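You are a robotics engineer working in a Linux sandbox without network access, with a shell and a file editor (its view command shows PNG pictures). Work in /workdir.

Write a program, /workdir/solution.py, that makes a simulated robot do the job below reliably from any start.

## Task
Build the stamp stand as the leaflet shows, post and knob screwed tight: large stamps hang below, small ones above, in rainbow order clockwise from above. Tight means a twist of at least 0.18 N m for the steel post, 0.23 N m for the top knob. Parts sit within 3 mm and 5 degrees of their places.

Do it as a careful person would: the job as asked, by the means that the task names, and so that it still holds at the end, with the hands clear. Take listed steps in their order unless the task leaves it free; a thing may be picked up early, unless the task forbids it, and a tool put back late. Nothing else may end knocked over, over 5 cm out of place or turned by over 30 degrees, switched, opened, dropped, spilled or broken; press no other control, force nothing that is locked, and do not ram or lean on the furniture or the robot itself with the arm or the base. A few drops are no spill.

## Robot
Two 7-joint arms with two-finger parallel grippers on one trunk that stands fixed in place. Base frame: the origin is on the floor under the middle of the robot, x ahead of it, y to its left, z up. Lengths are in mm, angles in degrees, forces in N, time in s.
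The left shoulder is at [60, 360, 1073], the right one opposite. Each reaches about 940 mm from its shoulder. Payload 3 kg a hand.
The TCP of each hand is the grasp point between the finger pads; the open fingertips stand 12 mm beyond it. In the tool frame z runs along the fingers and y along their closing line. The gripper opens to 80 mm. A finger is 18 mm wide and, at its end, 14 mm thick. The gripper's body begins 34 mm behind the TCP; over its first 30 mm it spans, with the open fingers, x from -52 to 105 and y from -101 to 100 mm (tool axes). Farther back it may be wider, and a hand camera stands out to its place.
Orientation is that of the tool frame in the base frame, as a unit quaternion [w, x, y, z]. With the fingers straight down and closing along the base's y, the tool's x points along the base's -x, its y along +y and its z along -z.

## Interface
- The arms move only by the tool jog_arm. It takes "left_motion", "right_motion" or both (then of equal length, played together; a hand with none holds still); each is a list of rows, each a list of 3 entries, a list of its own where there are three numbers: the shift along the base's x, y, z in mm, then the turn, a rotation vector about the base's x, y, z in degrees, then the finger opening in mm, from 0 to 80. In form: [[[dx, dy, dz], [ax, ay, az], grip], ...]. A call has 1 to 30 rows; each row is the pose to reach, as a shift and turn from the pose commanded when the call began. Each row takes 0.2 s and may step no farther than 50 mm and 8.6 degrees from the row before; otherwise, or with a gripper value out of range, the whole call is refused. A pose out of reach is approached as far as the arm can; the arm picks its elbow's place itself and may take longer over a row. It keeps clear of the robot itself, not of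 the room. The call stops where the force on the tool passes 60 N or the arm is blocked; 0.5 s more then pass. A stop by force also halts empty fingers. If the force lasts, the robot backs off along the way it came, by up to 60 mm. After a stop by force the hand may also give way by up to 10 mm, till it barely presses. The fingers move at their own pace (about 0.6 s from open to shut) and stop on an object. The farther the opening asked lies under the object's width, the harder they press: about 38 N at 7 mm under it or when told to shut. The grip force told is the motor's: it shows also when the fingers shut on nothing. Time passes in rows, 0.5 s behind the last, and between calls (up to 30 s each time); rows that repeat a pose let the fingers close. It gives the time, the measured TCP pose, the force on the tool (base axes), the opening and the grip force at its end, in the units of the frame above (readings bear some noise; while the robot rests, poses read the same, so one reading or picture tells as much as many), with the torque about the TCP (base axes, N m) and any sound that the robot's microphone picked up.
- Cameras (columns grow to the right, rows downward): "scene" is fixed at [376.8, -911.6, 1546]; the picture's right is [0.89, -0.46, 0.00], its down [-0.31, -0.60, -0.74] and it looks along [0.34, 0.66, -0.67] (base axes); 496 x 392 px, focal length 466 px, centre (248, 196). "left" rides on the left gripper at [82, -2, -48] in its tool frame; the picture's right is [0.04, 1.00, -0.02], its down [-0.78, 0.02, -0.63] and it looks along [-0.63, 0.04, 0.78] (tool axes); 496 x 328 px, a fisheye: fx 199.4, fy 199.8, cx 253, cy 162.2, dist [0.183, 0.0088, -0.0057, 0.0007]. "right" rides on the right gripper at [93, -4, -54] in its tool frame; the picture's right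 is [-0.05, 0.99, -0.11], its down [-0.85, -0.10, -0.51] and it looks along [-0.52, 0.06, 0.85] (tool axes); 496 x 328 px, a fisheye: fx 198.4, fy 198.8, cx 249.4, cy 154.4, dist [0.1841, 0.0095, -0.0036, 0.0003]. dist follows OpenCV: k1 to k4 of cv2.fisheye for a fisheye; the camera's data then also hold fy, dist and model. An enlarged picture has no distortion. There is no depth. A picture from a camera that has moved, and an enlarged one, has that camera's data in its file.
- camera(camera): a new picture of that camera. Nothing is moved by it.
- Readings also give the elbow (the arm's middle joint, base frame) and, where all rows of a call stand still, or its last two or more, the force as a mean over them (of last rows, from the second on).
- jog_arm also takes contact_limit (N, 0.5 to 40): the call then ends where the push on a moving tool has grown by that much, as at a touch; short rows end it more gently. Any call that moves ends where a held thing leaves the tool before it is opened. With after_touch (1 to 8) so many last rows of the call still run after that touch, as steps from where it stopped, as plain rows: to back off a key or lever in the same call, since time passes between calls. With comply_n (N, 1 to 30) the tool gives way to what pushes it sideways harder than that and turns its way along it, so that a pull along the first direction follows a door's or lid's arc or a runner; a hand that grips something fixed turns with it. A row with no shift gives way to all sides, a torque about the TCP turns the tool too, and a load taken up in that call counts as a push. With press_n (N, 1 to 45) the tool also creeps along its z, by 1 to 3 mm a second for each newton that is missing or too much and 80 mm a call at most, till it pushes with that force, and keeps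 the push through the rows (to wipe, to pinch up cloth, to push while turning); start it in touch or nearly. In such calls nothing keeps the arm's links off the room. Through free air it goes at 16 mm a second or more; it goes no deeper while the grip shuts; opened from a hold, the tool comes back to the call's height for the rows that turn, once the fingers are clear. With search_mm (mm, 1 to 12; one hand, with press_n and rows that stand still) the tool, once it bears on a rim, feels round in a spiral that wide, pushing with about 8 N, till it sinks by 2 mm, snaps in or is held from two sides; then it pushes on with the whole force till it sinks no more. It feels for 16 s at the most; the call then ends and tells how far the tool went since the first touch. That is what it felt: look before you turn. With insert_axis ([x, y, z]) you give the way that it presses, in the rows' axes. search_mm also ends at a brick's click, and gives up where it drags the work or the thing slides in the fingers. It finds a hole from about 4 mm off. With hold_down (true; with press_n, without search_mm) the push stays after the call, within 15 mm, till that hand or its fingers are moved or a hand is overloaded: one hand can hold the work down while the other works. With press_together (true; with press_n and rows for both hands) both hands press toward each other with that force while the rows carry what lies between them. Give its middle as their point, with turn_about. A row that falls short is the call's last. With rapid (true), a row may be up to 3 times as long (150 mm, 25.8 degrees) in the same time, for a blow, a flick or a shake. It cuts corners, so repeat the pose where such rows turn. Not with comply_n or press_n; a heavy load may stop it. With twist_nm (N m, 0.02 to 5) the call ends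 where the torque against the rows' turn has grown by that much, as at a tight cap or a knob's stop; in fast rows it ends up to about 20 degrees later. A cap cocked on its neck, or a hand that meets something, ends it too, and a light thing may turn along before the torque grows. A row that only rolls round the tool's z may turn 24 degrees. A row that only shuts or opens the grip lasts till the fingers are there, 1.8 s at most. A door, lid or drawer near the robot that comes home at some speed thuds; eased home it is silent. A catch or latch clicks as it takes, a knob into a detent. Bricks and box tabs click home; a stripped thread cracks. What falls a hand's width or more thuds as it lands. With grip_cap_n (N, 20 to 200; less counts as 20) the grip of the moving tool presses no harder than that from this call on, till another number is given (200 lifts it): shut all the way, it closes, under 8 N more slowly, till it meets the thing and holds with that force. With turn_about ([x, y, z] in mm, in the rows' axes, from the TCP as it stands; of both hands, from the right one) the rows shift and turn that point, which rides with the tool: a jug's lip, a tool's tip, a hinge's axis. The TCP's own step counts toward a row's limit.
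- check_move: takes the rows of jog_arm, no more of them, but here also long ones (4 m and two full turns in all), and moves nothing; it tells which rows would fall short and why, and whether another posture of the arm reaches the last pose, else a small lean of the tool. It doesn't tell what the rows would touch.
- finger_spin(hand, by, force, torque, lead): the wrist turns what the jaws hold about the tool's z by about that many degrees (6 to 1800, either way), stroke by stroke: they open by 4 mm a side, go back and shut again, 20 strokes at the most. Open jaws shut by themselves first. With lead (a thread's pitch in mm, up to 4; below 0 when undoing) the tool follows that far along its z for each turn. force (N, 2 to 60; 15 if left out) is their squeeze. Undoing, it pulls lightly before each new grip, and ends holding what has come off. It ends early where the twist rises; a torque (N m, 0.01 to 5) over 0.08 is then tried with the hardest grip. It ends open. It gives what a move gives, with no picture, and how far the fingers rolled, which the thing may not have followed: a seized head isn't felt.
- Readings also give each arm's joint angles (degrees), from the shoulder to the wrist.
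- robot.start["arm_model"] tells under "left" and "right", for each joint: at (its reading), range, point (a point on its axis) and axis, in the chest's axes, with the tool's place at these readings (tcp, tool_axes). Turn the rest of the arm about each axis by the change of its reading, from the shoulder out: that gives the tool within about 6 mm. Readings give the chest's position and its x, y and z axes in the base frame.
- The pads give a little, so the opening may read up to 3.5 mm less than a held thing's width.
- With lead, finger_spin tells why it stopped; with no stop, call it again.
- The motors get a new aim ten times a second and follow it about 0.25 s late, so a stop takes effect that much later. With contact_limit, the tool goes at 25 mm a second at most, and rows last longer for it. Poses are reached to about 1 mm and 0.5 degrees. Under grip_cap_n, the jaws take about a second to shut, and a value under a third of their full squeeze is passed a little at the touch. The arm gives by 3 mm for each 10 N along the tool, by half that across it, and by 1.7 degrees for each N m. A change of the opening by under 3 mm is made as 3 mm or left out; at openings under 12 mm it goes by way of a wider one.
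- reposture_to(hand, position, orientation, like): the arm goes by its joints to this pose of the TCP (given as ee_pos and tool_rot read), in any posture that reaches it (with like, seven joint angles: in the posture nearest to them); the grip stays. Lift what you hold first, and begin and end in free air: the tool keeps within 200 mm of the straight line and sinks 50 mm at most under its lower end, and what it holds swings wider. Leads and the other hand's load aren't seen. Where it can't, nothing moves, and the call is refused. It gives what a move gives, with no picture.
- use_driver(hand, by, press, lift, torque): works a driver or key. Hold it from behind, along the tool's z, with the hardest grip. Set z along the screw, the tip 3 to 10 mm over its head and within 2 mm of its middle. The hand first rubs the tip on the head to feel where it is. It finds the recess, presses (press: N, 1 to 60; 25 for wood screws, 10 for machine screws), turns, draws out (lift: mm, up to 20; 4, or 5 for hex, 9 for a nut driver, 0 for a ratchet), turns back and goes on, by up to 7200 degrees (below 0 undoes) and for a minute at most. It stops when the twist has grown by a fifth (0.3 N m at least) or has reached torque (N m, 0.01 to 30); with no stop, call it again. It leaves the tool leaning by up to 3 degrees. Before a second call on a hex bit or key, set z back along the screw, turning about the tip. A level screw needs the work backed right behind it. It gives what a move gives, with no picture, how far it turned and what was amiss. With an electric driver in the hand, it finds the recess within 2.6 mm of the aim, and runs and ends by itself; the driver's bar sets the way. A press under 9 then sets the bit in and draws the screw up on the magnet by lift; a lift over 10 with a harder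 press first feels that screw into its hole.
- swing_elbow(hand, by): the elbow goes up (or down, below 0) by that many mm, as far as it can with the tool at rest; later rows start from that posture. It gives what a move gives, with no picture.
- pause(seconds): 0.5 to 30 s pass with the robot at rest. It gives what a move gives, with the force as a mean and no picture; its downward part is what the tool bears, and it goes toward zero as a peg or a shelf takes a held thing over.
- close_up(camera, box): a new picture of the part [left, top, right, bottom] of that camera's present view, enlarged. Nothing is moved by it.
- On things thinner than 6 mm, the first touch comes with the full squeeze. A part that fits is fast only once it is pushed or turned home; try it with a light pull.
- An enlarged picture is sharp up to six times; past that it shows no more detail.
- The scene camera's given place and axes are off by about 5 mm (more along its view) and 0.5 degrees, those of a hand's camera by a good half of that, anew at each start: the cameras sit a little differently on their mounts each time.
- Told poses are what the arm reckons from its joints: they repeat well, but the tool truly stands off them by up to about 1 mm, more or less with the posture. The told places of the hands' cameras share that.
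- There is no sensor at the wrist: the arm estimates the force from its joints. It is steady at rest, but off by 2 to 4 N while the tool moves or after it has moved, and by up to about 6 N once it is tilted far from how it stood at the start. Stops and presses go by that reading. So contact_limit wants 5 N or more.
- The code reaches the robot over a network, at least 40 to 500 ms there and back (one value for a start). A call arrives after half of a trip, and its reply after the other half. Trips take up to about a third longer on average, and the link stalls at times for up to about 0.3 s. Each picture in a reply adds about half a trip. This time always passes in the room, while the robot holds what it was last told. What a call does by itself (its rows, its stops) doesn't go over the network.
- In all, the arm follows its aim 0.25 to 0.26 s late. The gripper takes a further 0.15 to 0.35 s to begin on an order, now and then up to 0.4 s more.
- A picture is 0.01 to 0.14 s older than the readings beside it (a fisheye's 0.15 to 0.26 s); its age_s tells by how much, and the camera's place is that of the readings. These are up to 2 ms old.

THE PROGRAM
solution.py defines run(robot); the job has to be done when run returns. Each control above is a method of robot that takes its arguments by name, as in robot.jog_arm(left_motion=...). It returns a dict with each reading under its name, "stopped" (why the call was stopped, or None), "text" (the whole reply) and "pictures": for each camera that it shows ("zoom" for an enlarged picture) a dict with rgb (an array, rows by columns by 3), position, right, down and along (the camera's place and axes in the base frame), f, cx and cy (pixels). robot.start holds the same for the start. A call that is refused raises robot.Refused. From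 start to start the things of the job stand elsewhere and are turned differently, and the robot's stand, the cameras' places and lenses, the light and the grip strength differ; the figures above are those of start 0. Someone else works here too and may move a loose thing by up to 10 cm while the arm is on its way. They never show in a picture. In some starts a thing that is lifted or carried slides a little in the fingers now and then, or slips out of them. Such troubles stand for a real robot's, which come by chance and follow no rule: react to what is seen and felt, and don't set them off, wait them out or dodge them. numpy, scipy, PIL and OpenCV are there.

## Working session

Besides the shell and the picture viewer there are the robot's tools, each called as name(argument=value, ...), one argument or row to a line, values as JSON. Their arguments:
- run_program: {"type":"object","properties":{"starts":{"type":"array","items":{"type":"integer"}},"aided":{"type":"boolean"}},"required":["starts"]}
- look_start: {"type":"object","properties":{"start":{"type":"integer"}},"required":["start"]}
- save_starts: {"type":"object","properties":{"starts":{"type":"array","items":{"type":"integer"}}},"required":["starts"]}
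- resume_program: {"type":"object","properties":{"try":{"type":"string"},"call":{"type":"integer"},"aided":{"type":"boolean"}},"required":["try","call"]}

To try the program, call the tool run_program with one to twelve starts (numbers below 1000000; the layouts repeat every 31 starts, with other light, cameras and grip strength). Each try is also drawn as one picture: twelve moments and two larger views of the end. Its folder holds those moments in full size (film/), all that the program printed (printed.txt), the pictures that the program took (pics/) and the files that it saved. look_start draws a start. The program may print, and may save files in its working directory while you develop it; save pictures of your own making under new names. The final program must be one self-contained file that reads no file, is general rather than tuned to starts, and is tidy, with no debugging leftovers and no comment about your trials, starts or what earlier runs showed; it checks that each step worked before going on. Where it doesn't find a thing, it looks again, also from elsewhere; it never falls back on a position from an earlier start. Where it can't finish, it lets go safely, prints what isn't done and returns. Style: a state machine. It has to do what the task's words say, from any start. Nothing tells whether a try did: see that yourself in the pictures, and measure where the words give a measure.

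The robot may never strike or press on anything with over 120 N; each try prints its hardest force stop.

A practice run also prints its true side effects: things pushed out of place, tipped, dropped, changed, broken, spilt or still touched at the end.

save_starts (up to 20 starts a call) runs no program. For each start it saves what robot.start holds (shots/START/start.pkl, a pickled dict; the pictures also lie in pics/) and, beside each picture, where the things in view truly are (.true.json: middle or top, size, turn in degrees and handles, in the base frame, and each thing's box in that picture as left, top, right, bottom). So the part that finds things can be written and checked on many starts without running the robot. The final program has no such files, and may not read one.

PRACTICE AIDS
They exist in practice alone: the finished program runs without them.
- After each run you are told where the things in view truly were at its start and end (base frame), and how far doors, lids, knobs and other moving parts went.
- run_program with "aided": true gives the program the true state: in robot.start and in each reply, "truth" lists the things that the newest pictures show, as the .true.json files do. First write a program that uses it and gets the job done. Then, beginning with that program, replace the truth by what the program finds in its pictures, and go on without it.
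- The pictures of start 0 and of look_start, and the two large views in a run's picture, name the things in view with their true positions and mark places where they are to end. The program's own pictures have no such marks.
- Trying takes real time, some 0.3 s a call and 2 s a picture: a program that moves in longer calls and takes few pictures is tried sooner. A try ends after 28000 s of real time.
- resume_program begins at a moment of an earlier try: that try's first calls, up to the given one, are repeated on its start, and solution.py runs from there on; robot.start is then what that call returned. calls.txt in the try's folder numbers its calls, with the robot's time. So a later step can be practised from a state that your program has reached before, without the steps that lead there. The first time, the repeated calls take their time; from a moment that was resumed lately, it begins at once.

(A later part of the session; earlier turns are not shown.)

run_program(
  starts=[3,12],
  aided=true,
)

```text
start 3: the program ran to its end; ended at 128 s after 104 calls; force stops 0; side effects: none; picture: runs/011_start3/film.png
truly, at the start (base frame, mm): stamp stand foot middle [625.0, -116.0, 811.0], turned 8.0 degrees; large slotted disc middle [497.0, 128.0, 761.0], turned -167.0 degrees; large red stamp middle [476.0, -95.0, 791.0], turned 75.0 degrees; large orange stamp middle [537.0, -535.0, 791.0], turned 11.0 degrees; large yellow stamp middle [673.0, -273.0, 791.0], turned -66.0 degrees; large green stamp middle [551.0, -325.0, 791.0], turned 21.0 degrees; large blue stamp middle [500.0, -171.0, 791.0], turned -85.0 degrees; large purple stamp middle [575.0, -242.0, 791.0], turned 147.0 degrees; small slotted disc middle [706.0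, -588.0, 761.0], turned -60.0 degrees; small red stamp middle [710.0, -333.0, 791.0], turned 46.0 degrees; small orange stamp middle [638.0, -393.0, 791.0], turned -126.0 degrees; small yellow stamp middle [633.0, -339.0, 791.0], turned 63.0 degrees; small green stamp middle [762.0, -442.0, 791.0], turned 124.0 degrees; small blue stamp middle [519.0, -275.0, 791.0], turned 20.0 degrees; small purple stamp middle [546.0, -435.0, 791.0], turned -118.0 degrees; steel post middle [629.0, 144.0, 824.0], turned -91.0 degrees
truly, at the end (base frame, mm): stamp stand foot middle [625.0, -116.0, 811.0], turned 8.0 degrees; large slotted disc middle [497.0, 128.0, 761.0], turned -167.0 degrees; large red stamp middle [476.0, -95.0, 791.0], turned 75.0 degrees; large orange stamp middle [537.0, -535.0, 791.0], turned 11.0 degrees; large yellow stamp middle [673.0, -273.0, 791.0], turned -66.0 degrees; large green stamp middle [551.0, -325.0, 791.0], turned 21.0 degrees; large blue stamp middle [500.0, -171.0, 791.0], turned -85.0 degrees; large purple stamp middle [575.0, -242.0, 791.0], turned 147.0 degrees; small slotted disc middle [706.0, -588.0, 761.0], turned -60.0 degrees; small red stamp middle [710.0, -333.0, 791.0], turned 46.0 degrees; small orange stamp middle [638.0, -393.0, 791.0], turned -126.0 degrees; small yellow stamp middle [633.0, -339.0, 791.0], turned 63.0 degrees; small green stamp middle [762.0, -442.0, 791.0], turned 124.0 degrees; small blue stamp middle [519.0, -275.0, 791.0], turned 20.0 degrees; small purple stamp middle [546.0, -435.0, 791.0], turned -118.0 degrees; steel post middle [629.0, 144.0, 824.0], turned -91.0 degrees
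Giving up: the left arm has no way to the large disc.

start 12: the program ran to its end; ended at 832 s after 518 calls; force stops 0; side effects: none; picture: runs/011_start12/film.png
truly, at the start (base frame, mm): stamp stand foot middle [559.0, -168.0, 804.0], turned 166.0 degrees; large slotted disc middle [479.0, 46.0, 759.0], turned -72.0 degrees; large red stamp middle [550.0, -309.0, 785.0], turned -54.0 degrees; large orange stamp middle [630.0, -414.0, 785.0], turned 77.0 degrees; large yellow stamp middle [626.0, -322.0, 785.0], turned 29.0 degrees; large green stamp middle [445.0, -373.0, 785.0], turned 79.0 degrees; large blue stamp middle [426.0, -126.0, 785.0], turned 60.0 degrees; large purple stamp middle [724.0, -440.0, 785.0], turned 11.0 degrees; small slotted disc middle [700.0, -639.0, 759.0], turned -52.0 degrees; small red stamp middle [425.0, -209.0, 785.0], turned 175.0 degrees; small orange stamp middle [432.0, -298.0, 785.0], turned -10.0 degrees; small yellow stamp middle [519.0, -535.0, 785.0], turned -171.0 degrees; small green stamp middle [442.0, -252.0, 785.0], turned 90.0 degrees; small blue stamp middle [544.0, -445.0, 785.0], turned -171.0 degrees; small purple stamp middle [547.0, -377.0, 785.0], turned -124.0 degrees; steel post middle [608.0, 57.0, 815.0], turned 56.0 degrees
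truly, at the end (base frame, mm): stamp stand foot middle [566.0, -167.0, 804.0], turned 155.0 degrees; large slotted disc middle [566.0, -168.0, 837.0], turned -89.0 degrees; large red stamp middle [626.0, -167.0, 820.0], turned -42.0 degrees; large orange stamp middle [596.0, -218.0, 820.0], turned 78.0 degrees; large yellow stamp middle [538.0, -219.0, 820.0], turned 17.0 degrees; large green stamp middle [508.0, -168.0, 820.0], turned 20.0 degrees; large blue stamp middle [536.0, -117.0, 820.0], turned 49.0 degrees; large purple stamp middle [595.0, -116.0, 820.0], turned 95.0 degrees; small slotted disc middle [566.0, -167.0, 931.0], turned -36.0 degrees; small red stamp middle [613.0, -172.0, 914.0], turned -36.0 degrees; small orange stamp middle [584.0, -209.0, 914.0], turned 55.0 degrees; small yellow stamp middle [540.0, -204.0, 914.0], turned -105.0 degrees; small green stamp middle [521.0, -162.0, 914.0], turned -13.0 degrees; small blue stamp middle [548.0, -126.0, 914.0], turned 150.0 degrees; small purple stamp middle [593.0, -129.0, 914.0], turned -47.0 degrees; steel post middle [566.0, -167.0, 897.0], turned 170.0 degrees
```

```bash
cd /workdir/dev; ls; wc -l *.py; cat mk
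```

```text
a_shapes.py
b_vision.py
base.py
c_find.py
d_arm.py
e1.py
e2.py
e3.py
e4.py
e5.py
e_scene.py
f_plan.py
g_job.py
lg
mk
t1.py
t10.py
t11.py
t2.py
t3.py
t4.py
t5.py
t6.py
t7.py
t8.py
t9.py
vt.py
z_dev.py
   229 a_shapes.py
   320 b_vision.py
    79 base.py
   208 c_find.py
   161 d_arm.py
    25 e1.py
    39 e2.py
    28 e3.py
    45 e4.py
    38 e5.py
   194 e_scene.py
   200 f_plan.py
   461 g_job.py
    19 t1.py
    42 t10.py
    14 t11.py
    25 t2.py
    51 t3.py
    31 t4.py
    28 t5.py
    30 t6.py
    22 t7.py
     6 t8.py
    37 t9.py
    60 vt.py
   103 z_dev.py
  2495 total
#!/bin/bash
# mk [final] | mk [VAR=value ...] [resume=statefile]
cd /workdir/dev
cat a_shapes.py b_vision.py c_find.py d_arm.py e_scene.py f_plan.py g_job.py > ../solution.py
[ "$1" = final ] && exit
cat z_dev.py >> ../solution.py
for a in "$@"; do case $a in resume=*) echo "RESUME='$(base64 -w0 ../runs/${a#resume=})'";; *.py) cat $a;; *) echo "$a";; esac >> ../solution.py; done
python3 -m py_compile ../solution.py; rm -rf ../__pycache__
```

```bash
cd /workdir/dev; cat a_shapes.py b_vision.py
```

```text
"""Builds the stamp stand: large disc, post, large stamps, small disc, knob, small stamps.

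The parts are found by fitting their outlines to pictures from the hand cameras. Every move is
checked against a model of the arm and of the things on the desk. A state machine goes through
the leaflet's steps and checks each one before it begins the next.

Lengths are in mm, angles in degrees, forces in N. Poses are 4 x 4 matrices in the base frame.
"""
import collections
import contextlib
import copy
import functools
import itertools

import cv2
import numpy as np
from scipy import ndimage
from scipy.spatial import cKDTree
from scipy.spatial.transform import Rotation

HANDS = ("left", "right")
RAINBOW = ("red", "orange", "yellow", "green", "blue", "purple")
WARM, GREENISH, COLD = (-50.0, 90.0), (90.0, 185.0), (185.0, 310.0)
HUE_FAMILY = dict(zip(RAINBOW, (WARM, WARM, WARM, GREENISH, COLD, COLD)))
X, Y, Z = np.eye(3)


# ---------------------------------------------------------------- geometry

def norm(v):
    return np.linalg.norm(v, axis=-1)


def unit(v):
    return v / np.maximum(norm(v), 1e-9)[..., None]


def wrap(angle, period=360.0):
    return (angle + period / 2) % period - period / 2


def bearing(v):
    return np.degrees(np.arctan2(v[..., 1], v[..., 0]))


def heading(angle):
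    a = np.radians(angle)
    return np.stack([np.cos(a), np.sin(a), 0 * a], -1)


def angle_between(a, b):
    return np.degrees(np.arccos(np.clip((unit(a) * unit(b)).sum(-1), -1, 1)))


def turn(vector):
    return Rotation.from_rotvec(vector, degrees=True).as_matrix()


def turn_vector(matrix):
    return Rotation.from_matrix(matrix).as_rotvec(degrees=True)


def swing(a, b):
    """The smallest turn, as a rotation vector, that takes direction a to direction b."""
    return unit(np.cross(a, b) + 1e-9 * X) * angle_between(a, b)


def pose(position=(0, 0, 0), rotation=None):
    T = np.eye(4)
    T[:3, 3] = position
    if rotation is not None:
        T[:3, :3] = rotation
    return T


def inverse(T):
    return pose(-T[:3, :3].T @ T[:3, 3], T[:3, :3].T)


def apply(T, points):
    return points @ T[:3, :3].T + T[:3, 3]


def shifted(T, shift):
    return pose(T[:3, 3] + shift, T[:3, :3])


def turned(T, vector, about=None):
    """The pose T turned by a rotation vector about a point (its own origin if none is given)."""
    R = turn(vector)
    about = T[:3, 3] if about is None else about
    return pose(about + R @ (T[:3, 3] - about), R @ T[:3, :3])


# ---------------------------------------------------------------- the parts
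# The kit's proportions at scale 1; the scale itself is measured. A part is a stack of convex
# pieces round its z axis, each with a material and a profile of (radius, height) points.

PLATE, HUB_TOP = 4.0, 16.0
SHOULDER, STUD_TOP = 81.3, 110.0
HEAD_UNDER, HEAD_TOP, HEAD_RADIUS = 50.0, 72.0, 11.15
KNOB_UNDER, KNOB_TOP, KNOB_RADIUS = 14.8, 28.9, 15.7
SEAT_DEPTH, SLOT_HALF, MOUTH_DEPTH, MOUTH_HALF = 21.6, 5.9, 6.0, 10.1
THREAD_PITCH, POST_BLOCK = 1.25, 12.0
LEAFLET_WIDTH, LEAFLET_LENGTH, LEAFLET_LEAN = 410.0, 302.0, 30.0


def cylinder(radius, low, high):
    return [(radius, low), (radius, high)]


def stamp_pieces(r):
    return [("wood", [(r - 0.8, 0.0), (r, 3.0), (r, 14.2), (r - 1.5, 16.0), (5.0, 20.0)]),
            ("paint", cylinder(4.28, 20.0, HEAD_UNDER)),
            ("paint", [(9.7, HEAD_UNDER), (HEAD_RADIUS, 50.9), (HEAD_RADIUS, 70.3), (9.8, HEAD_TOP)])]


def disc_pieces(r):
    return [("black", cylinder(r, 0.0, PLATE)), ("black", cylinder(15.0, PLATE, HUB_TOP))]


STUD = ("steel", [(3.95, SHOULDER), (3.95, 107.0), (2.3, STUD_TOP)])
SHAPES = {
    "foot": [("black", [(67.2, 0.0), (68.0, 1.0), (68.0, 7.9), (66.0, 10.6), (14.0, 16.0)]),
             ("black", cylinder(10.9, 16.0, SHOULDER)),
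             STUD],
    "post": [("steel", cylinder(12.3, 0.0, 17.6)),
             ("steel", cylinder(8.9, 17.6, 61.5)),
             ("steel", cylinder(12.3, 61.5, SHOULDER)),
             STUD],
    "knob": [("light", cylinder(10.0, 0.0, KNOB_UNDER)),
             ("black", [(KNOB_RADIUS, KNOB_UNDER), (KNOB_RADIUS, 27.0), (14.8, KNOB_TOP)])],
    "large disc": disc_pieces(84.0),
    "small disc": disc_pieces(70.0),
    "large stamp": stamp_pieces(18.0),
    "small stamp": stamp_pieces(12.0),
}
KEY_PIECE = {"foot": 0, "post": 2, "knob": 1, "large disc": 0, "small disc": 0, "large stamp": 2, "small stamp": 2}
GRIP_PIECE = {**KEY_PIECE, "foot": 1, "large disc": 1, "small disc": 1}


def disc_outline(radius):
    """Points on the rim and in the six slots of a disc, with the outward normal at each."""
    seat = radius - SEAT_DEPTH
    lip = np.array([np.sqrt(radius ** 2 - MOUTH_HALF ** 2), MOUTH_HALF, 0])
    throat = np.array([radius - MOUTH_DEPTH, SLOT_HALF, 0])
    half = [(seat * X + SLOT_HALF * heading(a), -heading(a)) for a in (165.0, 135.0, 105.0)]
    half += [(x * X + SLOT_HALF * Y, -Y) for x in np.linspace(seat + 2, throat[0] - 1.5, 4)]
    half += [((lip + throat) / 2, unit(np.cross(lip - throat, Z)))]
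    half += [(radius * heading(a), heading(a)) for a in np.linspace(bearing(lip) + 2, 28.5, 7)]
    half = np.array(half)
    slot = np.concatenate([half, half * [1, -1, 1]])
    whole = np.concatenate([slot @ turn(Z * 60 * k).T for k in range(6)])
    return whole[:, 0], whole[:, 1]


class Part:
    """One part of the kit, with the pose that it is believed to have."""

    def __init__(self, kind, T, scale, colour=None):
        self.kind, self.T, self.scale, self.colour = kind, T, scale, colour
        self.hues, self.score = HUE_FAMILY.get(colour), 0.0

    def __str__(self):
        return self.kind.replace(" ", f" {self.colour} ") if self.colour else self.kind

    def at(self, T):
        twin = copy.copy(self)
        twin.T = T
        return twin

    @property
    def origin(self):
        return self.T[:3, 3]

    @property
    def axis(self):
        return self.T[:3, 2]

    @property
    def yaw(self):
        return bearing(self.T[:3, 0])

    @property
    def radius(self):
        return self.scale * max(r for _, profile in SHAPES[self.kind] for r, _ in profile)

    @property
    def height(self):
        return self.scale * SHAPES[self.kind][-1][1][-1][1]

    @property
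    def centre(self):
        return self.origin + self.axis * self.height / 2

    def point(self, height):
        """The point on the axis at a height given in the kit's proportions."""
        return self.origin + self.axis * height * self.scale

    def cylinders(self):
        """The pieces as plain cylinders: material, radius, lower end, upper end."""
        pieces = []
        for material, profile in SHAPES[self.kind]:
            radius = max(r for r, _ in profile)
            heights = [h for r, h in profile if r > 0.5 * radius]
            pieces.append((material, radius * self.scale, heights[0] * self.scale, heights[-1] * self.scale))
        return pieces

    @property
    def grip_width(self):
        return 2 * self.cylinders()[GRIP_PIECE[self.kind]][1]

    @property
    def upright(self):
        return self.axis[2] > 0.9

    @property
    def lowest(self):
        """The height of the part's lowest point."""
        up = self.axis[2]
        return self.origin[2] + min(min(low * up, high * up) - radius * np.sqrt(max(0.0, 1 - up * up))
                                    for _, radius, low, high in self.cylinders())

    def distance(self, points):
        """The distance of each point from the part, below zero inside it."""
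        local = apply(inverse(self.T), points)
        gaps = np.array([(norm(local[..., :2]) - radius, abs(local[..., 2] - (low + high) / 2) - (high - low) / 2)
                         for _, radius, low, high in self.cylinders()])
        return (np.linalg.norm(np.maximum(gaps, 0), axis=1) + np.minimum(gaps.max(1), 0)).min(0)


# ---------------------------------------------------------------- pictures

RING = heading(np.arange(0.0, 360.0, 7.5))
WHITE = 160.0


def box_corners(low, high):
    return np.array(list(itertools.product(*zip(low, high))), float)


def finger_boxes(gap):
    """The fingers as boxes in the tool frame."""
    for side in (-1, 1):
        for half_width, inner, outer, back, front in ((9, 0, 14.5, -8, 12), (10, 8, 21, -17, -8), (10.5, 12, 27, -34, -17)):
            ys = sorted((side * (gap / 2 + inner), side * (gap / 2 + outer)))
            yield (-half_width, ys[0], back), (half_width, ys[1], front)


def camera_pose(picture):
    axes = np.column_stack([picture["right"], picture["down"], picture["along"]])
    return pose(picture["position"], Rotation.from_matrix(axes).as_matrix())


def sample(image, pixels, nearest=False):
    """The image's values at pixel positions, which may have any shape."""
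    flat = (pixels.reshape(-1, 2) - 0.5).astype(np.float32)
    grid = np.pad(flat, ((0, 512 - len(flat) % 512), (0, 0))).reshape(-1, 512, 2)
    values = cv2.remap(image, grid, None, cv2.INTER_NEAREST if nearest else cv2.INTER_LINEAR,
                       borderMode=cv2.BORDER_REPLICATE)
    return values.reshape((-1,) + image.shape[2:])[:len(flat)].reshape(pixels.shape[:-1] + image.shape[2:])


def white_of(picture):
    """The colour that a camera gives to the light surfaces in a picture."""
    pixels = cv2.blur(np.float32(picture["rgb"]), (5, 5))[::4, ::4].reshape(-1, 3)
    low, high = np.percentile(pixels.min(1), [85, 97])
    return np.median(pixels[(pixels.min(1) >= low) & (pixels.min(1) <= high)], 0)


class View:
    """An enlarged picture from a hand camera. `mount` is the camera's pose in the tool frame."""

    def __init__(self, picture, tool, mount, gap, white):
        self.tool, self.mount, self.gap, self.leaflet = tool, mount, gap, None
        self.focal, self.middle = picture["f"], np.array([picture["cx"], picture["cy"]])
        self.rgb = cv2.GaussianBlur(np.float32(picture["rgb"]), (0, 0), 0.6) * np.float32(WHITE / white)
        self.size = np.array(self.rgb.shape[1::-1])
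        hue, saturation, value = cv2.split(cv2.cvtColor(cv2.GaussianBlur(self.rgb, (0, 0), 0.7), cv2.COLOR_RGB2HSV))
        self.hue = wrap(hue - 130.0) + 130.0
        self.saturation = saturation * np.clip(value / 25 - 0.8, 0, 1)
        width = int(np.clip(self.focal / 9, 15, 90)) | 1
        ground = cv2.morphologyEx(cv2.medianBlur(value, 5), cv2.MORPH_CLOSE, np.ones((width, width)))
        grey = self.saturation < 0.3
        self.stuff = {
            "black": np.float32(grey & (value < 92)),
            "wood": np.float32((abs(self.hue - 34) < 18) & (self.saturation > 0.24) & (self.saturation < 0.66)),
            "steel": np.float32(grey * np.clip(5 * abs(1 - value / (ground + 1)) - 0.4, 0, 1) * np.clip(value / 40 - 1, 0.2, 1)),
        }
        self.free = self.unhidden_pixels()

    @property
    def T(self):
        return self.tool @ self.mount

    def project(self, points, T=None):
        local = apply(inverse(self.T if T is None else T), points)
        return self.middle + self.focal * local[..., :2] / np.maximum(local[..., 2:], 1.0)

    def rays(self, pixels):
        flat = (pixels - self.middle) / self.focal
        return np.concatenate([flat, np.ones_like(flat[..., :1])], -1) @ self.T[:3, :3].T

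    def on_level(self, pixels, z):
        """Where the pixels' rays meet the level z."""
        rays, eye = self.rays(pixels), self.T[:3, 3]
        return eye + rays * (z - eye[2]) / np.minimum(rays[..., 2:], -0.02)

    def pixels_per_mm(self, point):
        return self.focal / np.maximum(apply(inverse(self.T), point)[..., 2], 1.0)

    def shows(self, pixels, border=3):
        inside = ((pixels > border) & (pixels < self.size - border)).all(-1)
        return inside & (sample(self.free, pixels, nearest=True) > 0)

    def sees(self, points, border=3):
        """Whether the points are in the picture and hidden by neither the hand nor the leaflet."""
        seen = self.shows(self.project(points), border)
        if self.leaflet is not None:
            board = inverse(self.leaflet @ pose(rotation=turn(Y * LEAFLET_LEAN)))
            eye, points = apply(board, self.T[:3, 3]), apply(board, points)
            crossing = eye + (points - eye) * -eye[0] / np.maximum(points[..., :1] - eye[0], 1e-6)
            seen &= (points[..., 0] < 0) | (abs(crossing[..., 1]) > LEAFLET_WIDTH / 2) | (crossing[..., 2] > LEAFLET_LENGTH)
        return seen

    def tint(self, pixels, hues):
        """How vividly the pixels show a colour from this range of hues."""
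        hue = sample(self.hue, pixels, nearest=True)
        return sample(self.saturation, pixels) * ((hue > hues[0]) & (hue < hues[1]))

    def likeness(self, pixels, material, hues):
        """How much the pixels look like the material, from 0 to about 1."""
        return 1.5 * self.tint(pixels, hues) if material == "paint" else sample(self.stuff[material], pixels)

    def fill(self, mask, points, value):
        hull = cv2.convexHull(np.clip(self.project(points), -5000, 5000).astype(np.int32))
        cv2.fillConvexPoly(mask, hull, value)

    def unhidden_pixels(self):
        """The pixels that aren't taken up by the hand itself."""
        mask = np.ones(self.rgb.shape[:2], np.uint8)
        for low, high in (*finger_boxes(self.gap), ((-22, -100, -50), (22, 100, -34))):
            self.fill(mask, apply(self.tool, box_corners(np.subtract(low, 1.2), np.add(high, 1.2))), 0)
        return mask


# ---------------------------------------------------------------- outlines

def ray_entry(eye, rays, radius, low, high):
    """How far along each ray a cylinder round the z axis begins; infinite for a miss."""
    a = np.maximum((rays[:, :2] ** 2).sum(1), 1e-12)
    b = rays[:, :2] @ eye[:2]
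    square = b * b - a * (eye[:2] @ eye[:2] - radius ** 2)
    root = np.sqrt(np.maximum(square, 0))
    ends = (np.array([[low], [high]]) - eye[2]) / np.where(abs(rays[:, 2]) < 1e-9, 1e-9, rays[:, 2])
    entry, leave = np.maximum((-b - root) / a, ends.min(0)), np.minimum((-b + root) / a, ends.max(0))
    return np.where((square > 0) & (entry < leave) & (leave > 0), entry, np.inf)


def piece_outline(part, index, view):
    """Points in space along the outline of one piece, and its outward normals in the picture."""
    profile = SHAPES[part.kind][index][1]
    if "disc" in part.kind and index == 0:
        points, normals = disc_outline(profile[0][0])
        eye = apply(inverse(part.T), view.T[:3, 3]) / part.scale
        averted = ((eye - points) * normals).sum(1) < 0
        points = apply(part.T, (points + np.outer(averted == (eye[2] > 0), Z * PLATE)) * part.scale)
        pixels = view.project(points)
        along = view.project(points + np.cross(normals, Z) @ part.T[:3, :3].T) - pixels
        outward = view.project(points + normals @ part.T[:3, :3].T) - pixels
    else:
        cloud = apply(part.T, np.concatenate([RING * r + Z * h for r, h in profile]) * part.scale)
        flat = view.project(cloud)
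        hull = cv2.convexHull(flat.astype(np.float32), returnPoints=False)[:, 0]
        hull = np.append(hull, hull[0])
        sides = np.diff(flat[hull], axis=0)
        run = np.append(0, np.cumsum(norm(sides)))
        count = int(np.clip(run[-1] / 4, 12, 20 + 1.5 * max(r for r, _ in profile) + profile[-1][1] - profile[0][1]))
        marks = (np.arange(count) + 0.5) * run[-1] / count
        points = np.column_stack([np.interp(marks, run, cloud[hull, k]) for k in range(3)])
        along = sides[np.clip(np.searchsorted(run, marks) - 1, 0, len(sides) - 1)]
        outward = view.project(points) - flat.mean(0)
    normals = unit(along[:, ::-1] * [1, -1])
    return points, normals * np.sign((normals * outward).sum(1))[:, None]


class Outline:
    """The visible outline of a part in one view, as points that ride with the part."""

    def __init__(self, part, view, others=()):
        self.part, self.view = part, view
        pieces = [piece_outline(part, index, view) for index in range(len(SHAPES[part.kind]))]
        points, normals = (np.concatenate(columns) for columns in zip(*pieces))
        owner = np.repeat(np.arange(len(pieces)), [len(p) for p, _ in pieces])
        material = np.array([m for m, _ in SHAPES[part.kind]])[owner]
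        pixels = view.project(points)
        depth = view.focal / view.pixels_per_mm(points)
        rays, eye = view.rays(pixels + normals), view.T[:3, 3]

        def unhidden(other):
            local_eye, local_rays, free = apply(inverse(other.T), eye), rays @ other.T[:3, :3], True
            for index, (stuff, *size) in enumerate(other.cylinders()):
                entry = ray_entry(local_eye, local_rays, *size)
                alike = (material == stuff) & (stuff != "paint" or other.colour == part.colour)
                hidden = (entry < depth) | (np.isfinite(entry) & alike)
                free = free & (~hidden | ((owner == index) & (other is part)))
            return free

        own = unhidden(part)
        keep = own & view.sees(points) & (depth > 20)
        for other in others:
            if str(other) != str(part) and keep.any() and overlap_in_view(part, other, eye):
                keep &= unhidden(other)
        self.share = keep.sum() / max(own.sum(), 1)
        self.local = apply(inverse(part.T), points[keep]) / part.scale
        self.normals, self.material, self.owner = normals[keep], material[keep], owner[keep]
        self.edges, self.found = pixels[keep], np.zeros(keep.sum(), bool)

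    def points(self):
        return apply(self.part.T, self.local * self.part.scale)

    def strength(self, pixels):
        """How much each pixel (last axes: outline point, xy) looks like the edge expected there."""
        view, normals = self.view, self.normals
        sideways = normals[:, ::-1] * [1, -1]
        inner, outer = (sum(sample(view.rgb, pixels + side * normals + k * sideways) for k in (-1.2, 0, 1.2)) / 3
                        for side in (-0.9, 0.9))
        step = norm(outer - inner)
        black, paint = self.material == "black", self.material == "paint"
        step[..., black] = ((outer - inner).sum(-1) / np.sqrt(3) * (inner.mean(-1) < 115))[..., black]
        if paint.any():
            within, beyond = (view.tint(pixels + side * normals, self.part.hues) for side in (-2.5, 2.5))
            step[..., paint] *= ((within > 0.27) & (within > beyond + 0.12))[..., paint]
        return np.maximum(step, 0)

    def find_edges(self, reach):
        """Looks for the picture's edge within `reach` mm of each outline point."""
        if not len(self.local):
            return
        reach = np.clip(reach * self.view.pixels_per_mm(self.part.centre), 2.0, 30.0)
        offsets = np.arange(-np.ceil(reach) - 0.5, np.ceil(reach) + 0.6, 0.5)
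        pixels = self.view.project(self.points())
        strength = self.strength(pixels + offsets[:, None, None] * self.normals)
        before, here, after = strength[:-2], strength[1:-1], strength[2:]
        peaks = (here >= before) & (here > after) & (here > 7)
        rating = peaks * np.sqrt(here) * np.exp(-0.5 * (offsets[1:-1, None] / reach) ** 2)
        best = rating.argmax(0), np.arange(len(pixels))
        bend = np.minimum(before[best] - 2 * here[best] + after[best], -1e-6)
        offset = offsets[1:-1][best[0]] + np.clip(0.25 * (before[best] - after[best]) / bend, -0.25, 0.25)
        self.edges, self.found = pixels + offset[:, None] * self.normals, peaks[best]

    def misses(self, points=None, camera=None):
        """The distances, in pixels, from the outline to the edges that were found."""
        pixels = self.view.project(self.points() if points is None else points, camera)
        return ((pixels - self.edges) * self.normals).sum(1)[self.found]

    def hits(self):
        """For each outline point, whether the picture has its edge right there."""
        hits = self.found.copy()
        hits[self.found] = abs(self.misses()) < max(1.0, 0.6 * self.view.pixels_per_mm(self.part.centre))
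        return hits


def overlap_in_view(a, b, eye):
    spread = sum(np.degrees(np.arcsin(min(1.0, np.hypot(p.radius, p.height / 2) / norm(p.centre - eye)))) for p in (a, b))
    return angle_between(a.centre - eye, b.centre - eye) < spread


def robust_step(misses, spreads, tolerance, so_far):
    """The change of parameters that best removes the misses; `spreads` weigh against large changes."""
    base = misses(np.zeros(len(spreads)))
    slopes = np.column_stack([(misses(0.01 * e) - base) / 0.01 for e in np.eye(len(spreads))])
    prior, change = np.diag(1 / np.square(spreads)), np.zeros(len(spreads))
    for width in (3 * tolerance, 2 * tolerance, tolerance, tolerance, tolerance):
        weighted = slopes.T / (1 + ((base + slopes @ change) / width) ** 2) ** 2
        change = -np.linalg.solve(weighted @ slopes + prior, weighted @ base + prior @ so_far)
    return change


def slide(direction):
    return np.r_[direction, 0, 0, 0, 0]


def pivot(axis):
    return np.r_[0, 0, 0, axis, 0]


GROW = np.r_[0, 0, 0, 0, 0, 0, 0.01]
ON_DESK = (slide(X), slide(Y))


def fit(parts, views, freedoms=ON_DESK, others=(), reach=4.0):
    """Moves the parts, as one body and in the given ways, onto their edges in the views.

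    Returns the share of the visible outline that the pictures bear out, or 0 if little is visible.
    """
    freedoms, total = np.array(freedoms), np.zeros(len(freedoms))
    for span in [r for r in (reach, reach * 0.7, reach * 0.45, reach * 0.25) if r > 1.2] + [1.2, 0.8]:
        outlines = [Outline(part, view, (*parts, *others)) for part in parts for view in views]
        outlines = [o for o in outlines if len(o.local) > 5]
        if sum(o.share for o in outlines) < 0.2:
            parts[0].score = 0.0
            return 0.0
        for outline in outlines:
            outline.find_edges(span)
        if not len(freedoms):
            break
        centre, base = parts[0].centre, parts[0].origin

        def moved(points, change):
            step = change @ freedoms
            return (base + (points - base) * (1 + step[6]) - centre) @ turn(step[3:6]).T + centre + step[:3]

        tolerance = max(0.6, 0.3 * span * np.mean([o.view.pixels_per_mm(centre) for o in outlines]))
        change = robust_step(lambda c: np.concatenate([o.misses(moved(o.points(), c)) for o in outlines]),
                             np.full(len(freedoms), 5.0), tolerance, total)
        total += change
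        step = change @ freedoms
        for part in parts:
            part.T = pose(moved(part.origin, change), turn(step[3:6]) @ part.T[:3, :3])
            part.scale *= 1 + step[6]
    parts[0].score = float(np.concatenate([o.hits() for o in outlines]).mean())
    return parts[0].score


def fit_mount(part, views, others):
    """Fits a camera's place on its hand, together with the part that all the views show."""
    freedoms = np.array([slide(X), slide(Y), slide(Z), pivot(Z) * ("disc" in part.kind), GROW])
    spreads, total = np.r_[[10.0] * 5, [3.0] * 3, [0.3] * 3], np.zeros(11)
    for span in (9.0, 7.0, 5.0, 3.0, 2.0, 1.2, 0.8, 0.8):
        outlines = [Outline(part, view, others) for view in views]
        for outline in outlines:
            outline.find_edges(span)

        def changed(change):
            step = change[:5] @ freedoms
            return (turned(shifted(part.T, step[:3]), step[3:6]), part.scale * (1 + step[6]),
                    turned(shifted(views[0].mount, change[5:8]), change[8:]))

        def misses(change):
            T, scale, mount = changed(change)
            return np.concatenate([o.misses(apply(T, o.local * scale), o.view.tool @ mount) for o in outlines])

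        change = robust_step(misses, spreads, max(0.8, 0.6 * span), total)
        total += change
        part.T, part.scale, mount = changed(change)
        for view in views:
            view.mount = mount
    return float(np.concatenate([o.hits() for o in outlines]).mean())
```

```bash
cd /workdir/dev; cat c_find.py d_arm.py
```

```text
# ---------------------------------------------------------------- finding things

WORK_AREA = ((240.0, 1060.0), (-900.0, 700.0))
LEAFLET_COLUMNS, LEAFLET_ROWS = (-132.0, 0.0, 132.0), (36.0, 64.0, 118.0, 208.0)
OTHER_SIZE = {"large stamp": "small stamp", "small stamp": "large stamp"}
GOOD_FIT = 0.5


def work_grid(step, z):
    x, y = np.meshgrid(*(np.arange(low, high, step) for low, high in WORK_AREA), indexing="ij")
    return np.stack([x, y, np.full_like(x, z)], -1)


def find_desk_height(views):
    """The level at which neighbouring views agree best on what is dark."""
    def discord(z):
        grid, differing, shared = work_grid(6.0, z), 0.0, 1.0
        seen = [(view.shows(pixels), sample(view.stuff["black"], pixels)) for view in views for pixels in [view.project(grid)]]
        for (shown_a, a), (shown_b, b) in zip(seen, seen[1:]):
            differing += abs(a - b)[shown_a & shown_b].sum()
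            shared += (shown_a & shown_b).sum()
        return differing / shared

    eye = min(view.T[2, 3] for view in views)
    rough = min(np.arange(eye - 560, eye - 240, 10.0), key=discord)
    return min(rough + np.arange(-8.0, 9.0, 2.0), key=discord)


def find_leaflet(views, foot):
    """The pose of the leaflet's lower edge (x away from the reader), by its grid of pictures."""
    back, side, yaw = (a.ravel() for a in np.meshgrid(np.arange(60.0, 300, 6), np.arange(-240.0, 241, 10), np.arange(-27.0, 28, 3)))
    away, left = heading(yaw), heading(yaw + 90)
    edge = foot.origin + back[:, None] * away + side[:, None] * left
    slope = away * np.sin(np.radians(LEAFLET_LEAN)) + Z * np.cos(np.radians(LEAFLET_LEAN))
    total, count = np.zeros(len(yaw)), np.full(len(yaw), 6.0)
    for view in views:
        light = cv2.GaussianBlur(view.rgb.min(2), (0, 0), 2.5)
        for column, row in itertools.product(LEAFLET_COLUMNS, LEAFLET_ROWS):
            pixels = view.project(edge + slope * row + left * (column + np.array([0, -52, 52]))[:, None, None])
            ink, *paper = sample(light, pixels)
            shown = view.shows(pixels).all(0)
            total += shown * np.clip(np.minimum(*paper) - ink, -20, 70)
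            count += shown
    rating = total / count
    if rating.max() < 20:
        return None
    weights = np.maximum(rating - 0.93 * rating.max(), 0)
    return pose(np.average(edge, 0, weights), turn(Z * np.average(yaw, 0, weights)))


def resting_poses(part, fallen):
    """The ways in which the part can rest on a level z = 0, with its key piece over the origin."""
    if not fallen:
        tilts = [np.eye(3)]
    elif "disc" in part.kind or part.kind == "foot":
        tilts = []
    else:
        (_, foot_radius, _, foot_top), *_ = cylinders = part.cylinders()
        _, key_radius, key_low, key_top = cylinders[KEY_PIECE[part.kind]]
        slant = np.degrees(np.arctan2(foot_radius - key_radius, key_top - foot_top)) if part.colour else 0.0
        tilts = [turn(Z * yaw) @ turn(Y * (90 + slant)) for yaw in range(0, 360, 12)]
        tilts += [turn(Y * 180)] * (part.kind == "knob")
    _, _, low, high = part.cylinders()[KEY_PIECE[part.kind]]
    poses = []
    for R in tilts:
        key = R[:, 2] * (low + high) / 2
        poses.append(pose([-key[0], -key[1], -part.at(pose(rotation=R)).lowest], R))
    return poses


def likeness_at(part, shifts, views):
    """For each shift of the part, how well the views show its materials there and not around it."""
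    total, count = np.zeros(len(shifts)), np.full(len(shifts), 0.3)
    spokes = heading(np.arange(0.0, 360.0, 36.0))[:, None]
    pieces = [piece for piece in part.cylinders() if piece[1] > 0.3 * part.radius and piece[0] != "light"]
    for view in views:
        rating, shown = 0.0, view.sees(part.centre + shifts, 8)
        for material, radius, low, high in pieces:
            middle = part.origin + part.axis * (low + high) / 2 + shifts[shown]
            ray = unit(middle - view.T[:3, 3])
            side = unit(np.cross(ray, part.axis))
            cosine = abs(ray @ part.axis)[:, None]
            length = (high - low) / 2 * np.sqrt(1 - np.minimum(cosine, 1) ** 2) + radius * cosine
            inside, outside = (
                view.likeness(view.project(middle + spokes[..., :1] * side * (radius * share + more)
                                           + spokes[..., 1:2] * np.cross(ray, side) * (length * share + more)),
                              material, part.hues).mean(0) for share, more in ((0.62, 0), (1.08, 5)))
            rating = rating + (inside - outside) / len(pieces)
        total[shown] += rating
        count += shown
    return total / count


def candidates(part, views, level, fallen=False, others=(), most=7):
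    """Likely poses of a part that rests on the given level, the likeliest first."""
    material, radius, low, high = part.cylinders()[KEY_PIECE[part.kind]]
    rated, shifts = [], {}
    for T in resting_poses(part, fallen):
        height = round(T[2, 3] + T[2, 2] * (low + high) / 2)
        if height not in shifts:
            grid = work_grid(3.0 + radius / 20, level).reshape(-1, 3)
            keys = grid + Z * height
            votes = sum(view.sees(keys) * (view.likeness(view.project(keys), material, part.hues) - 0.25) for view in views)
            grid = grid[votes > 0]
            for other in others:
                grid = grid[other.distance(grid + Z * height) > 0.5 * min(radius, 12.0)]
            shifts[height] = grid
        if len(shifts[height]):
            rating = likeness_at(part.at(T), shifts[height], views)
            rated += [(rating[k], shifts[height][k], T) for k in np.argsort(-rating)[:600] if rating[k] > 0.12]
    best = []
    for rating, shift, T in sorted(rated, key=lambda entry: -entry[0]):
        if len(best) < most and all(norm(shift - other) > 1.2 * radius for other, _ in best):
            best.append((shift, shifted(T, shift)))
    return [part.at(T) for _, T in best]


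def turn_to_slots(disc, views):
    """Turns a disc to where its slots show in the views."""
    angles = np.arange(-30.0, 30.0, 1.5)
    spokes = heading(angles[:, None, None] + np.arange(0, 360, 60)[:, None]) * (disc.radius - np.array([[5], [11], [17]]))
    points = apply(disc.T, spokes + Z * PLATE / 2)
    light = sum((view.shows(pixels) * (1 - sample(view.stuff["black"], pixels))).sum((1, 2))
                for view in views for pixels in [view.project(points)])
    disc.T = turned(disc.T, disc.axis * angles[ndimage.gaussian_filter1d(light, 2, mode="wrap").argmax()])


def desk_freedoms(part):
    return ON_DESK if part.upright and "disc" not in part.kind else (*ON_DESK, pivot(Z))


def settle(part, views, others, reach=6.0):
    """Fits a part that rests on the desk to the views and tells whether it is really there."""
    others = [other for other in others if str(other) != str(part)]
    if "disc" in part.kind:
        turn_to_slots(part, views)
    fit([part], views, desk_freedoms(part), others, reach)
    if part.kind in OTHER_SIZE and part.score >= GOOD_FIT:
        twin = part.at(part.T)
        twin.kind = OTHER_SIZE[part.kind]
        if fit([twin], views, desk_freedoms(part), others, 2.0) > part.score + 0.02:
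            part.score = 0.0
    return part.score >= GOOD_FIT


def find(part, views, desk, others, fallen=False):
    """Looks for the part all over the desk and moves it to where it is found."""
    levels = [desk + POST_BLOCK * part.scale] * (part.kind == "post" and not fallen) + [desk]
    best = None
    for guess in (guess for level in levels for guess in candidates(part, views, level, fallen, others)):
        if settle(guess, views, others) and (best is None or guess.score > best.score):
            best = guess
            if best.score > 0.85 and part.kind != "post":
                break
    if best is not None:
        part.T, part.score = best.T, best.score
    return best is not None


def first_sight(kind, scale, views, desk, others):
    """Finds a large part view by view, which needs neither calibrated cameras nor its exact size."""
    sightings = []
    for guess in candidates(Part(kind, pose(), scale), views, desk, others=others, most=4):
        trials = []
        for view in (view for view in views if Outline(guess, view).share > 0.7):
            trial = guess.at(guess.T)
            for reach in (14.0, 5.0):
                if "disc" in kind:
                    turn_to_slots(trial, [view])
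                fit([trial], [view], (*desk_freedoms(trial), GROW), reach=reach)
            trials.append(trial)
        trials = sorted((trial for trial in trials if abs(trial.scale / scale - 1) < 0.13), key=lambda trial: -trial.score)
        if trials and trials[0].score > GOOD_FIT:
            sightings.append((np.mean([trial.score for trial in trials[:2]]), trials[0]))
    return max(sightings, key=lambda entry: entry[0])[1] if sightings else None


def tell_colours_apart(stamps, views):
    """Gives the stamps of each size their colours in the order of their hues, and narrows their ranges."""
    def hue(stamp):
        pixels = [(view, view.project(stamp.point(61.0) + RING * 5)) for view in views if Outline(stamp, view, stamps).share > 0.3]
        return np.median(np.concatenate([sample(view.hue, at, nearest=True)[view.tint(at, stamp.hues) > 0.3] for view, at in pixels]))

    tiers = [sorted((s for s in stamps if s.kind == kind), key=lambda s: RAINBOW.index(s.colour)) for kind in OTHER_SIZE]
    seen = [sorted(((hue(stamp), stamp.T) for stamp in tier), key=lambda entry: entry[0]) for tier in tiers]
    hues = np.mean([[entry[0] for entry in tier] for tier in seen], 0)
    borders = np.r_[WARM[0], (hues[1:] + hues[:-1]) / 2, COLD[1]]
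    for tier, entries in zip(tiers, seen):
        for index, (stamp, (_, T)) in enumerate(zip(tier, entries)):
            stamp.T, stamp.hues = T, borders[index:index + 2]


def measure_hold(part, hold, view, others):
    """The pose of a held part in the tool frame, which may have slid or swung since it was gripped."""
    closing, trials = view.tool[:3, 1], []
    freedoms = [slide(X), slide(Y), slide(Z), pivot(closing)]
    for drop, swung in itertools.product((0, 6, 12, 18, 24), (0, 15, -15)):
        trial = part.at(shifted(turned(view.tool @ hold, closing * swung, view.tool[:3, 3]), -drop * Z))
        if "disc" in part.kind:
            turn_to_slots(trial, [view])
        fit([trial], [view], freedoms + [pivot(trial.axis)] * ("disc" in part.kind), others)
        trials.append(trial)
        if trial.score > 0.75:
            break
    best = max(trials, key=lambda trial: trial.score)
    return inverse(view.tool) @ best.T if best.score >= GOOD_FIT else hold


# ---------------------------------------------------------------- the arms

DOWN = np.diag([-1.0, 1.0, -1.0])
WRIST_BACK, WRIST_ASIDE, WRIST_REACH = 207.0, 88.0, (260.0, 700.0)
ROLL_RANGE = {"left": (-185.0, 95.0), "right": (-95.0, 185.0)}
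ROW_MM, ROW_DEGREES, MOST_ROWS = 42.0, 8.0, 30
WIDE_BOX = (95.0, 0.0, 405.0, 260.0)


class Trouble(Exception):
    """A move or a check didn't go as planned."""


def tool_axes(yaw, tilt=0.0):
    """Fingers down, the camera looking toward `yaw`, the fingertips tilted that way by `tilt`."""
    return turn(Z * yaw) @ turn(-Y * tilt) @ DOWN


def eased(rows, ramp=3):
    """Shares of a way, row by row, that take about `rows` rows at full speed and begin and end gently."""
    if rows <= 0:
        return np.ones(1)
    for count in itertools.count(1):
        k = np.arange(1, count + 1)
        speeds = np.minimum(np.minimum(k, k[::-1]) / ramp, 1)
        if speeds.sum() >= rows:
            return np.cumsum(speeds) / speeds.sum()


class Arm:
    """One arm with its gripper and its camera."""

    def __init__(self, robot, hand, readings):
        self.robot, self.hand, self.readings = robot, hand, readings
        self.side = 1 if hand == "left" else -1
        self.shoulder = np.array(readings["chest position"]) + [60.0, 360.0 * self.side, 0.0]
        self.lens = robot.start["pictures"][hand]
        self.mount = inverse(self.T) @ camera_pose(self.lens)
        self.white = None
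        self.opening = min(self.gap, 80.0)

    @property
    def T(self):
        w, *vector = self.readings[f"{self.hand}_tool_rot"]
        return pose(self.readings[f"{self.hand}_ee_pos"], Rotation.from_quat([*vector, w]).as_matrix())

    @property
    def gap(self):
        return self.readings[f"{self.hand}_finger_gap"]

    @property
    def force(self):
        return np.array(self.readings[f"{self.hand}_ft_force"])

    @property
    def moment(self):
        return np.array(self.readings[f"{self.hand}_moment"])

    def azimuth(self, point):
        return bearing(point - self.shoulder)

    def attitude(self, T):
        """The tool's lean (a rotation vector) and its yaw, counted the way that the wrist can roll."""
        return swing(-Z, T[:3, 2]), self.azimuth(T[:3, 3]) + self.roll(T)

    def roll(self, T):
        """How far the tool's yaw is from the direction in which the arm reaches out."""
        middle = sum(ROLL_RANGE[self.hand]) / 2
        yaw = np.degrees(np.arctan2(-T[1, 0] - T[0, 1], T[1, 1] - T[0, 0]))
        return middle + wrap(yaw - self.azimuth(T[:3, 3]) - middle)

    def stretch(self, T):
        """The distance from the shoulder to the wrist."""
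        flange = T[:3, 3] - WRIST_BACK * T[:3, 2] - self.shoulder
        along = flange @ T[:3, 2]
        return np.hypot(along, norm(flange - along * T[:3, 2]) - WRIST_ASIDE)

    def reaches(self, T, leeway=0.0):
        low, high = ROLL_RANGE[self.hand]
        return low - leeway <= self.roll(T) <= high + leeway and WRIST_REACH[0] - leeway < self.stretch(T) < WRIST_REACH[1] + leeway

    def way(self, start, end, step=ROW_MM, ramp=3):
        """The poses, row by row, of a straight move."""
        (lean, yaw), (end_lean, end_yaw) = self.attitude(start), self.attitude(end)
        shift = end[:3, 3] - start[:3, 3]
        turning = abs(end_yaw - yaw) + 0.6 * norm(end_lean - lean)
        shares = eased(max(norm(shift) / step, max(turning, 1.2 * norm(end_lean - lean)) / ROW_DEGREES), ramp)
        return [pose(start[:3, 3] + k * shift, turn(lean + k * (end_lean - lean)) @ tool_axes(yaw + k * (end_yaw - yaw)))
                for k in shares]

    def rows(self, poses):
        start = self.T
        return [[(T[:3, 3] - start[:3, 3]).tolist(), turn_vector(T[:3, :3] @ start[:3, :3].T).tolist(), float(self.opening)]
                for T in poses]

    def call(self, control, **arguments):
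        reply = getattr(self.robot, control)(**arguments)
        self.readings.update(reply)
        return reply

    def play(self, poses, **options):
        """Runs through the poses, one to a row. Returns why the move was stopped, if it was."""
        for first in range(0, len(poses), MOST_ROWS):
            reply = self.call("jog_arm", **{f"{self.hand}_motion": self.rows(poses[first:first + MOST_ROWS])}, **options)
            if reply["stopped"]:
                return reply["stopped"]
        return None

    def through(self, stations, step=ROW_MM, ramp=2):
        stations = (self.T, *stations)
        return [T for a, b in zip(stations, stations[1:]) for T in self.way(a, b, step, ramp)]

    def can_go(self, *stations):
        """Whether the robot itself finds the way through the stations within reach."""
        poses = self.through(stations)
        poses = poses[::-int(np.ceil(len(poses) / MOST_ROWS))][::-1]
        return "every row is in reach" in self.robot.check_move(**{f"{self.hand}_motion": self.rows(poses)})["text"]

    def move(self, *stations, step=ROW_MM):
        """Goes through the stations in straight lines, through free air."""
        stopped = self.play(self.through(stations, step))
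        if stopped or not self.is_at(stations[-1]):
            raise Trouble(f"the {self.hand} arm didn't arrive ({stopped or 'out of reach'})")

    def creep(self, *stations, step=5.0, limit=10.0):
        """Goes slowly through the stations. Returns whether it was stopped by a touch on the way."""
        stopped = self.play(self.through(stations, step, ramp=1), contact_limit=limit)
        if stopped and "left the tool" in stopped:
            raise Trouble(f"the {self.hand} hand lost its hold")
        return bool(stopped)

    def is_at(self, T, tolerance=4.0):
        return norm(self.T[:3, 3] - T[:3, 3]) < tolerance and norm(turn_vector(self.T[:3, :3] @ T[:3, :3].T)) < tolerance

    def grip(self, opening):
        self.opening = float(np.clip(opening, 0, 80))
        self.play([self.T])

    def picture(self, box=WIDE_BOX):
        return self.robot.close_up(camera=self.hand, box=[float(edge) for edge in box])["pictures"]["zoom"]

    def box_around(self, point, radius):
        """The part of the fisheye picture that shows a ball of this radius."""
        centre = apply(inverse(self.T @ self.mount), point)
        across = unit(np.cross(Y, centre))
        rim = centre + radius * np.array([across, -across, np.cross(unit(centre), across), np.cross(across, unit(centre))])
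        angle = np.radians(angle_between(rim, Z))[:, None]
        spread = angle * (1 + sum(k * angle ** (2 * n + 2) for n, k in enumerate(self.lens["dist"])))
        pixels = [self.lens["cx"], self.lens["cy"]] + self.lens["f"] * spread * unit(rim[:, :2])
        size = np.array(self.lens["rgb"].shape[1::-1])
        return np.r_[np.clip(pixels.min(0), 0, size - 60), np.clip(pixels.max(0), 60, size)]

    def look(self, point=None, radius=None):
        """An enlarged view of the ball round a point, or a wide view."""
        self.call("pause", seconds=0.5)
        picture = self.picture() if point is None else self.picture(self.box_around(point, radius))
        if self.white is None:
            self.white = white_of(picture)
        return View(picture, self.T, self.mount, self.gap, self.white)
```

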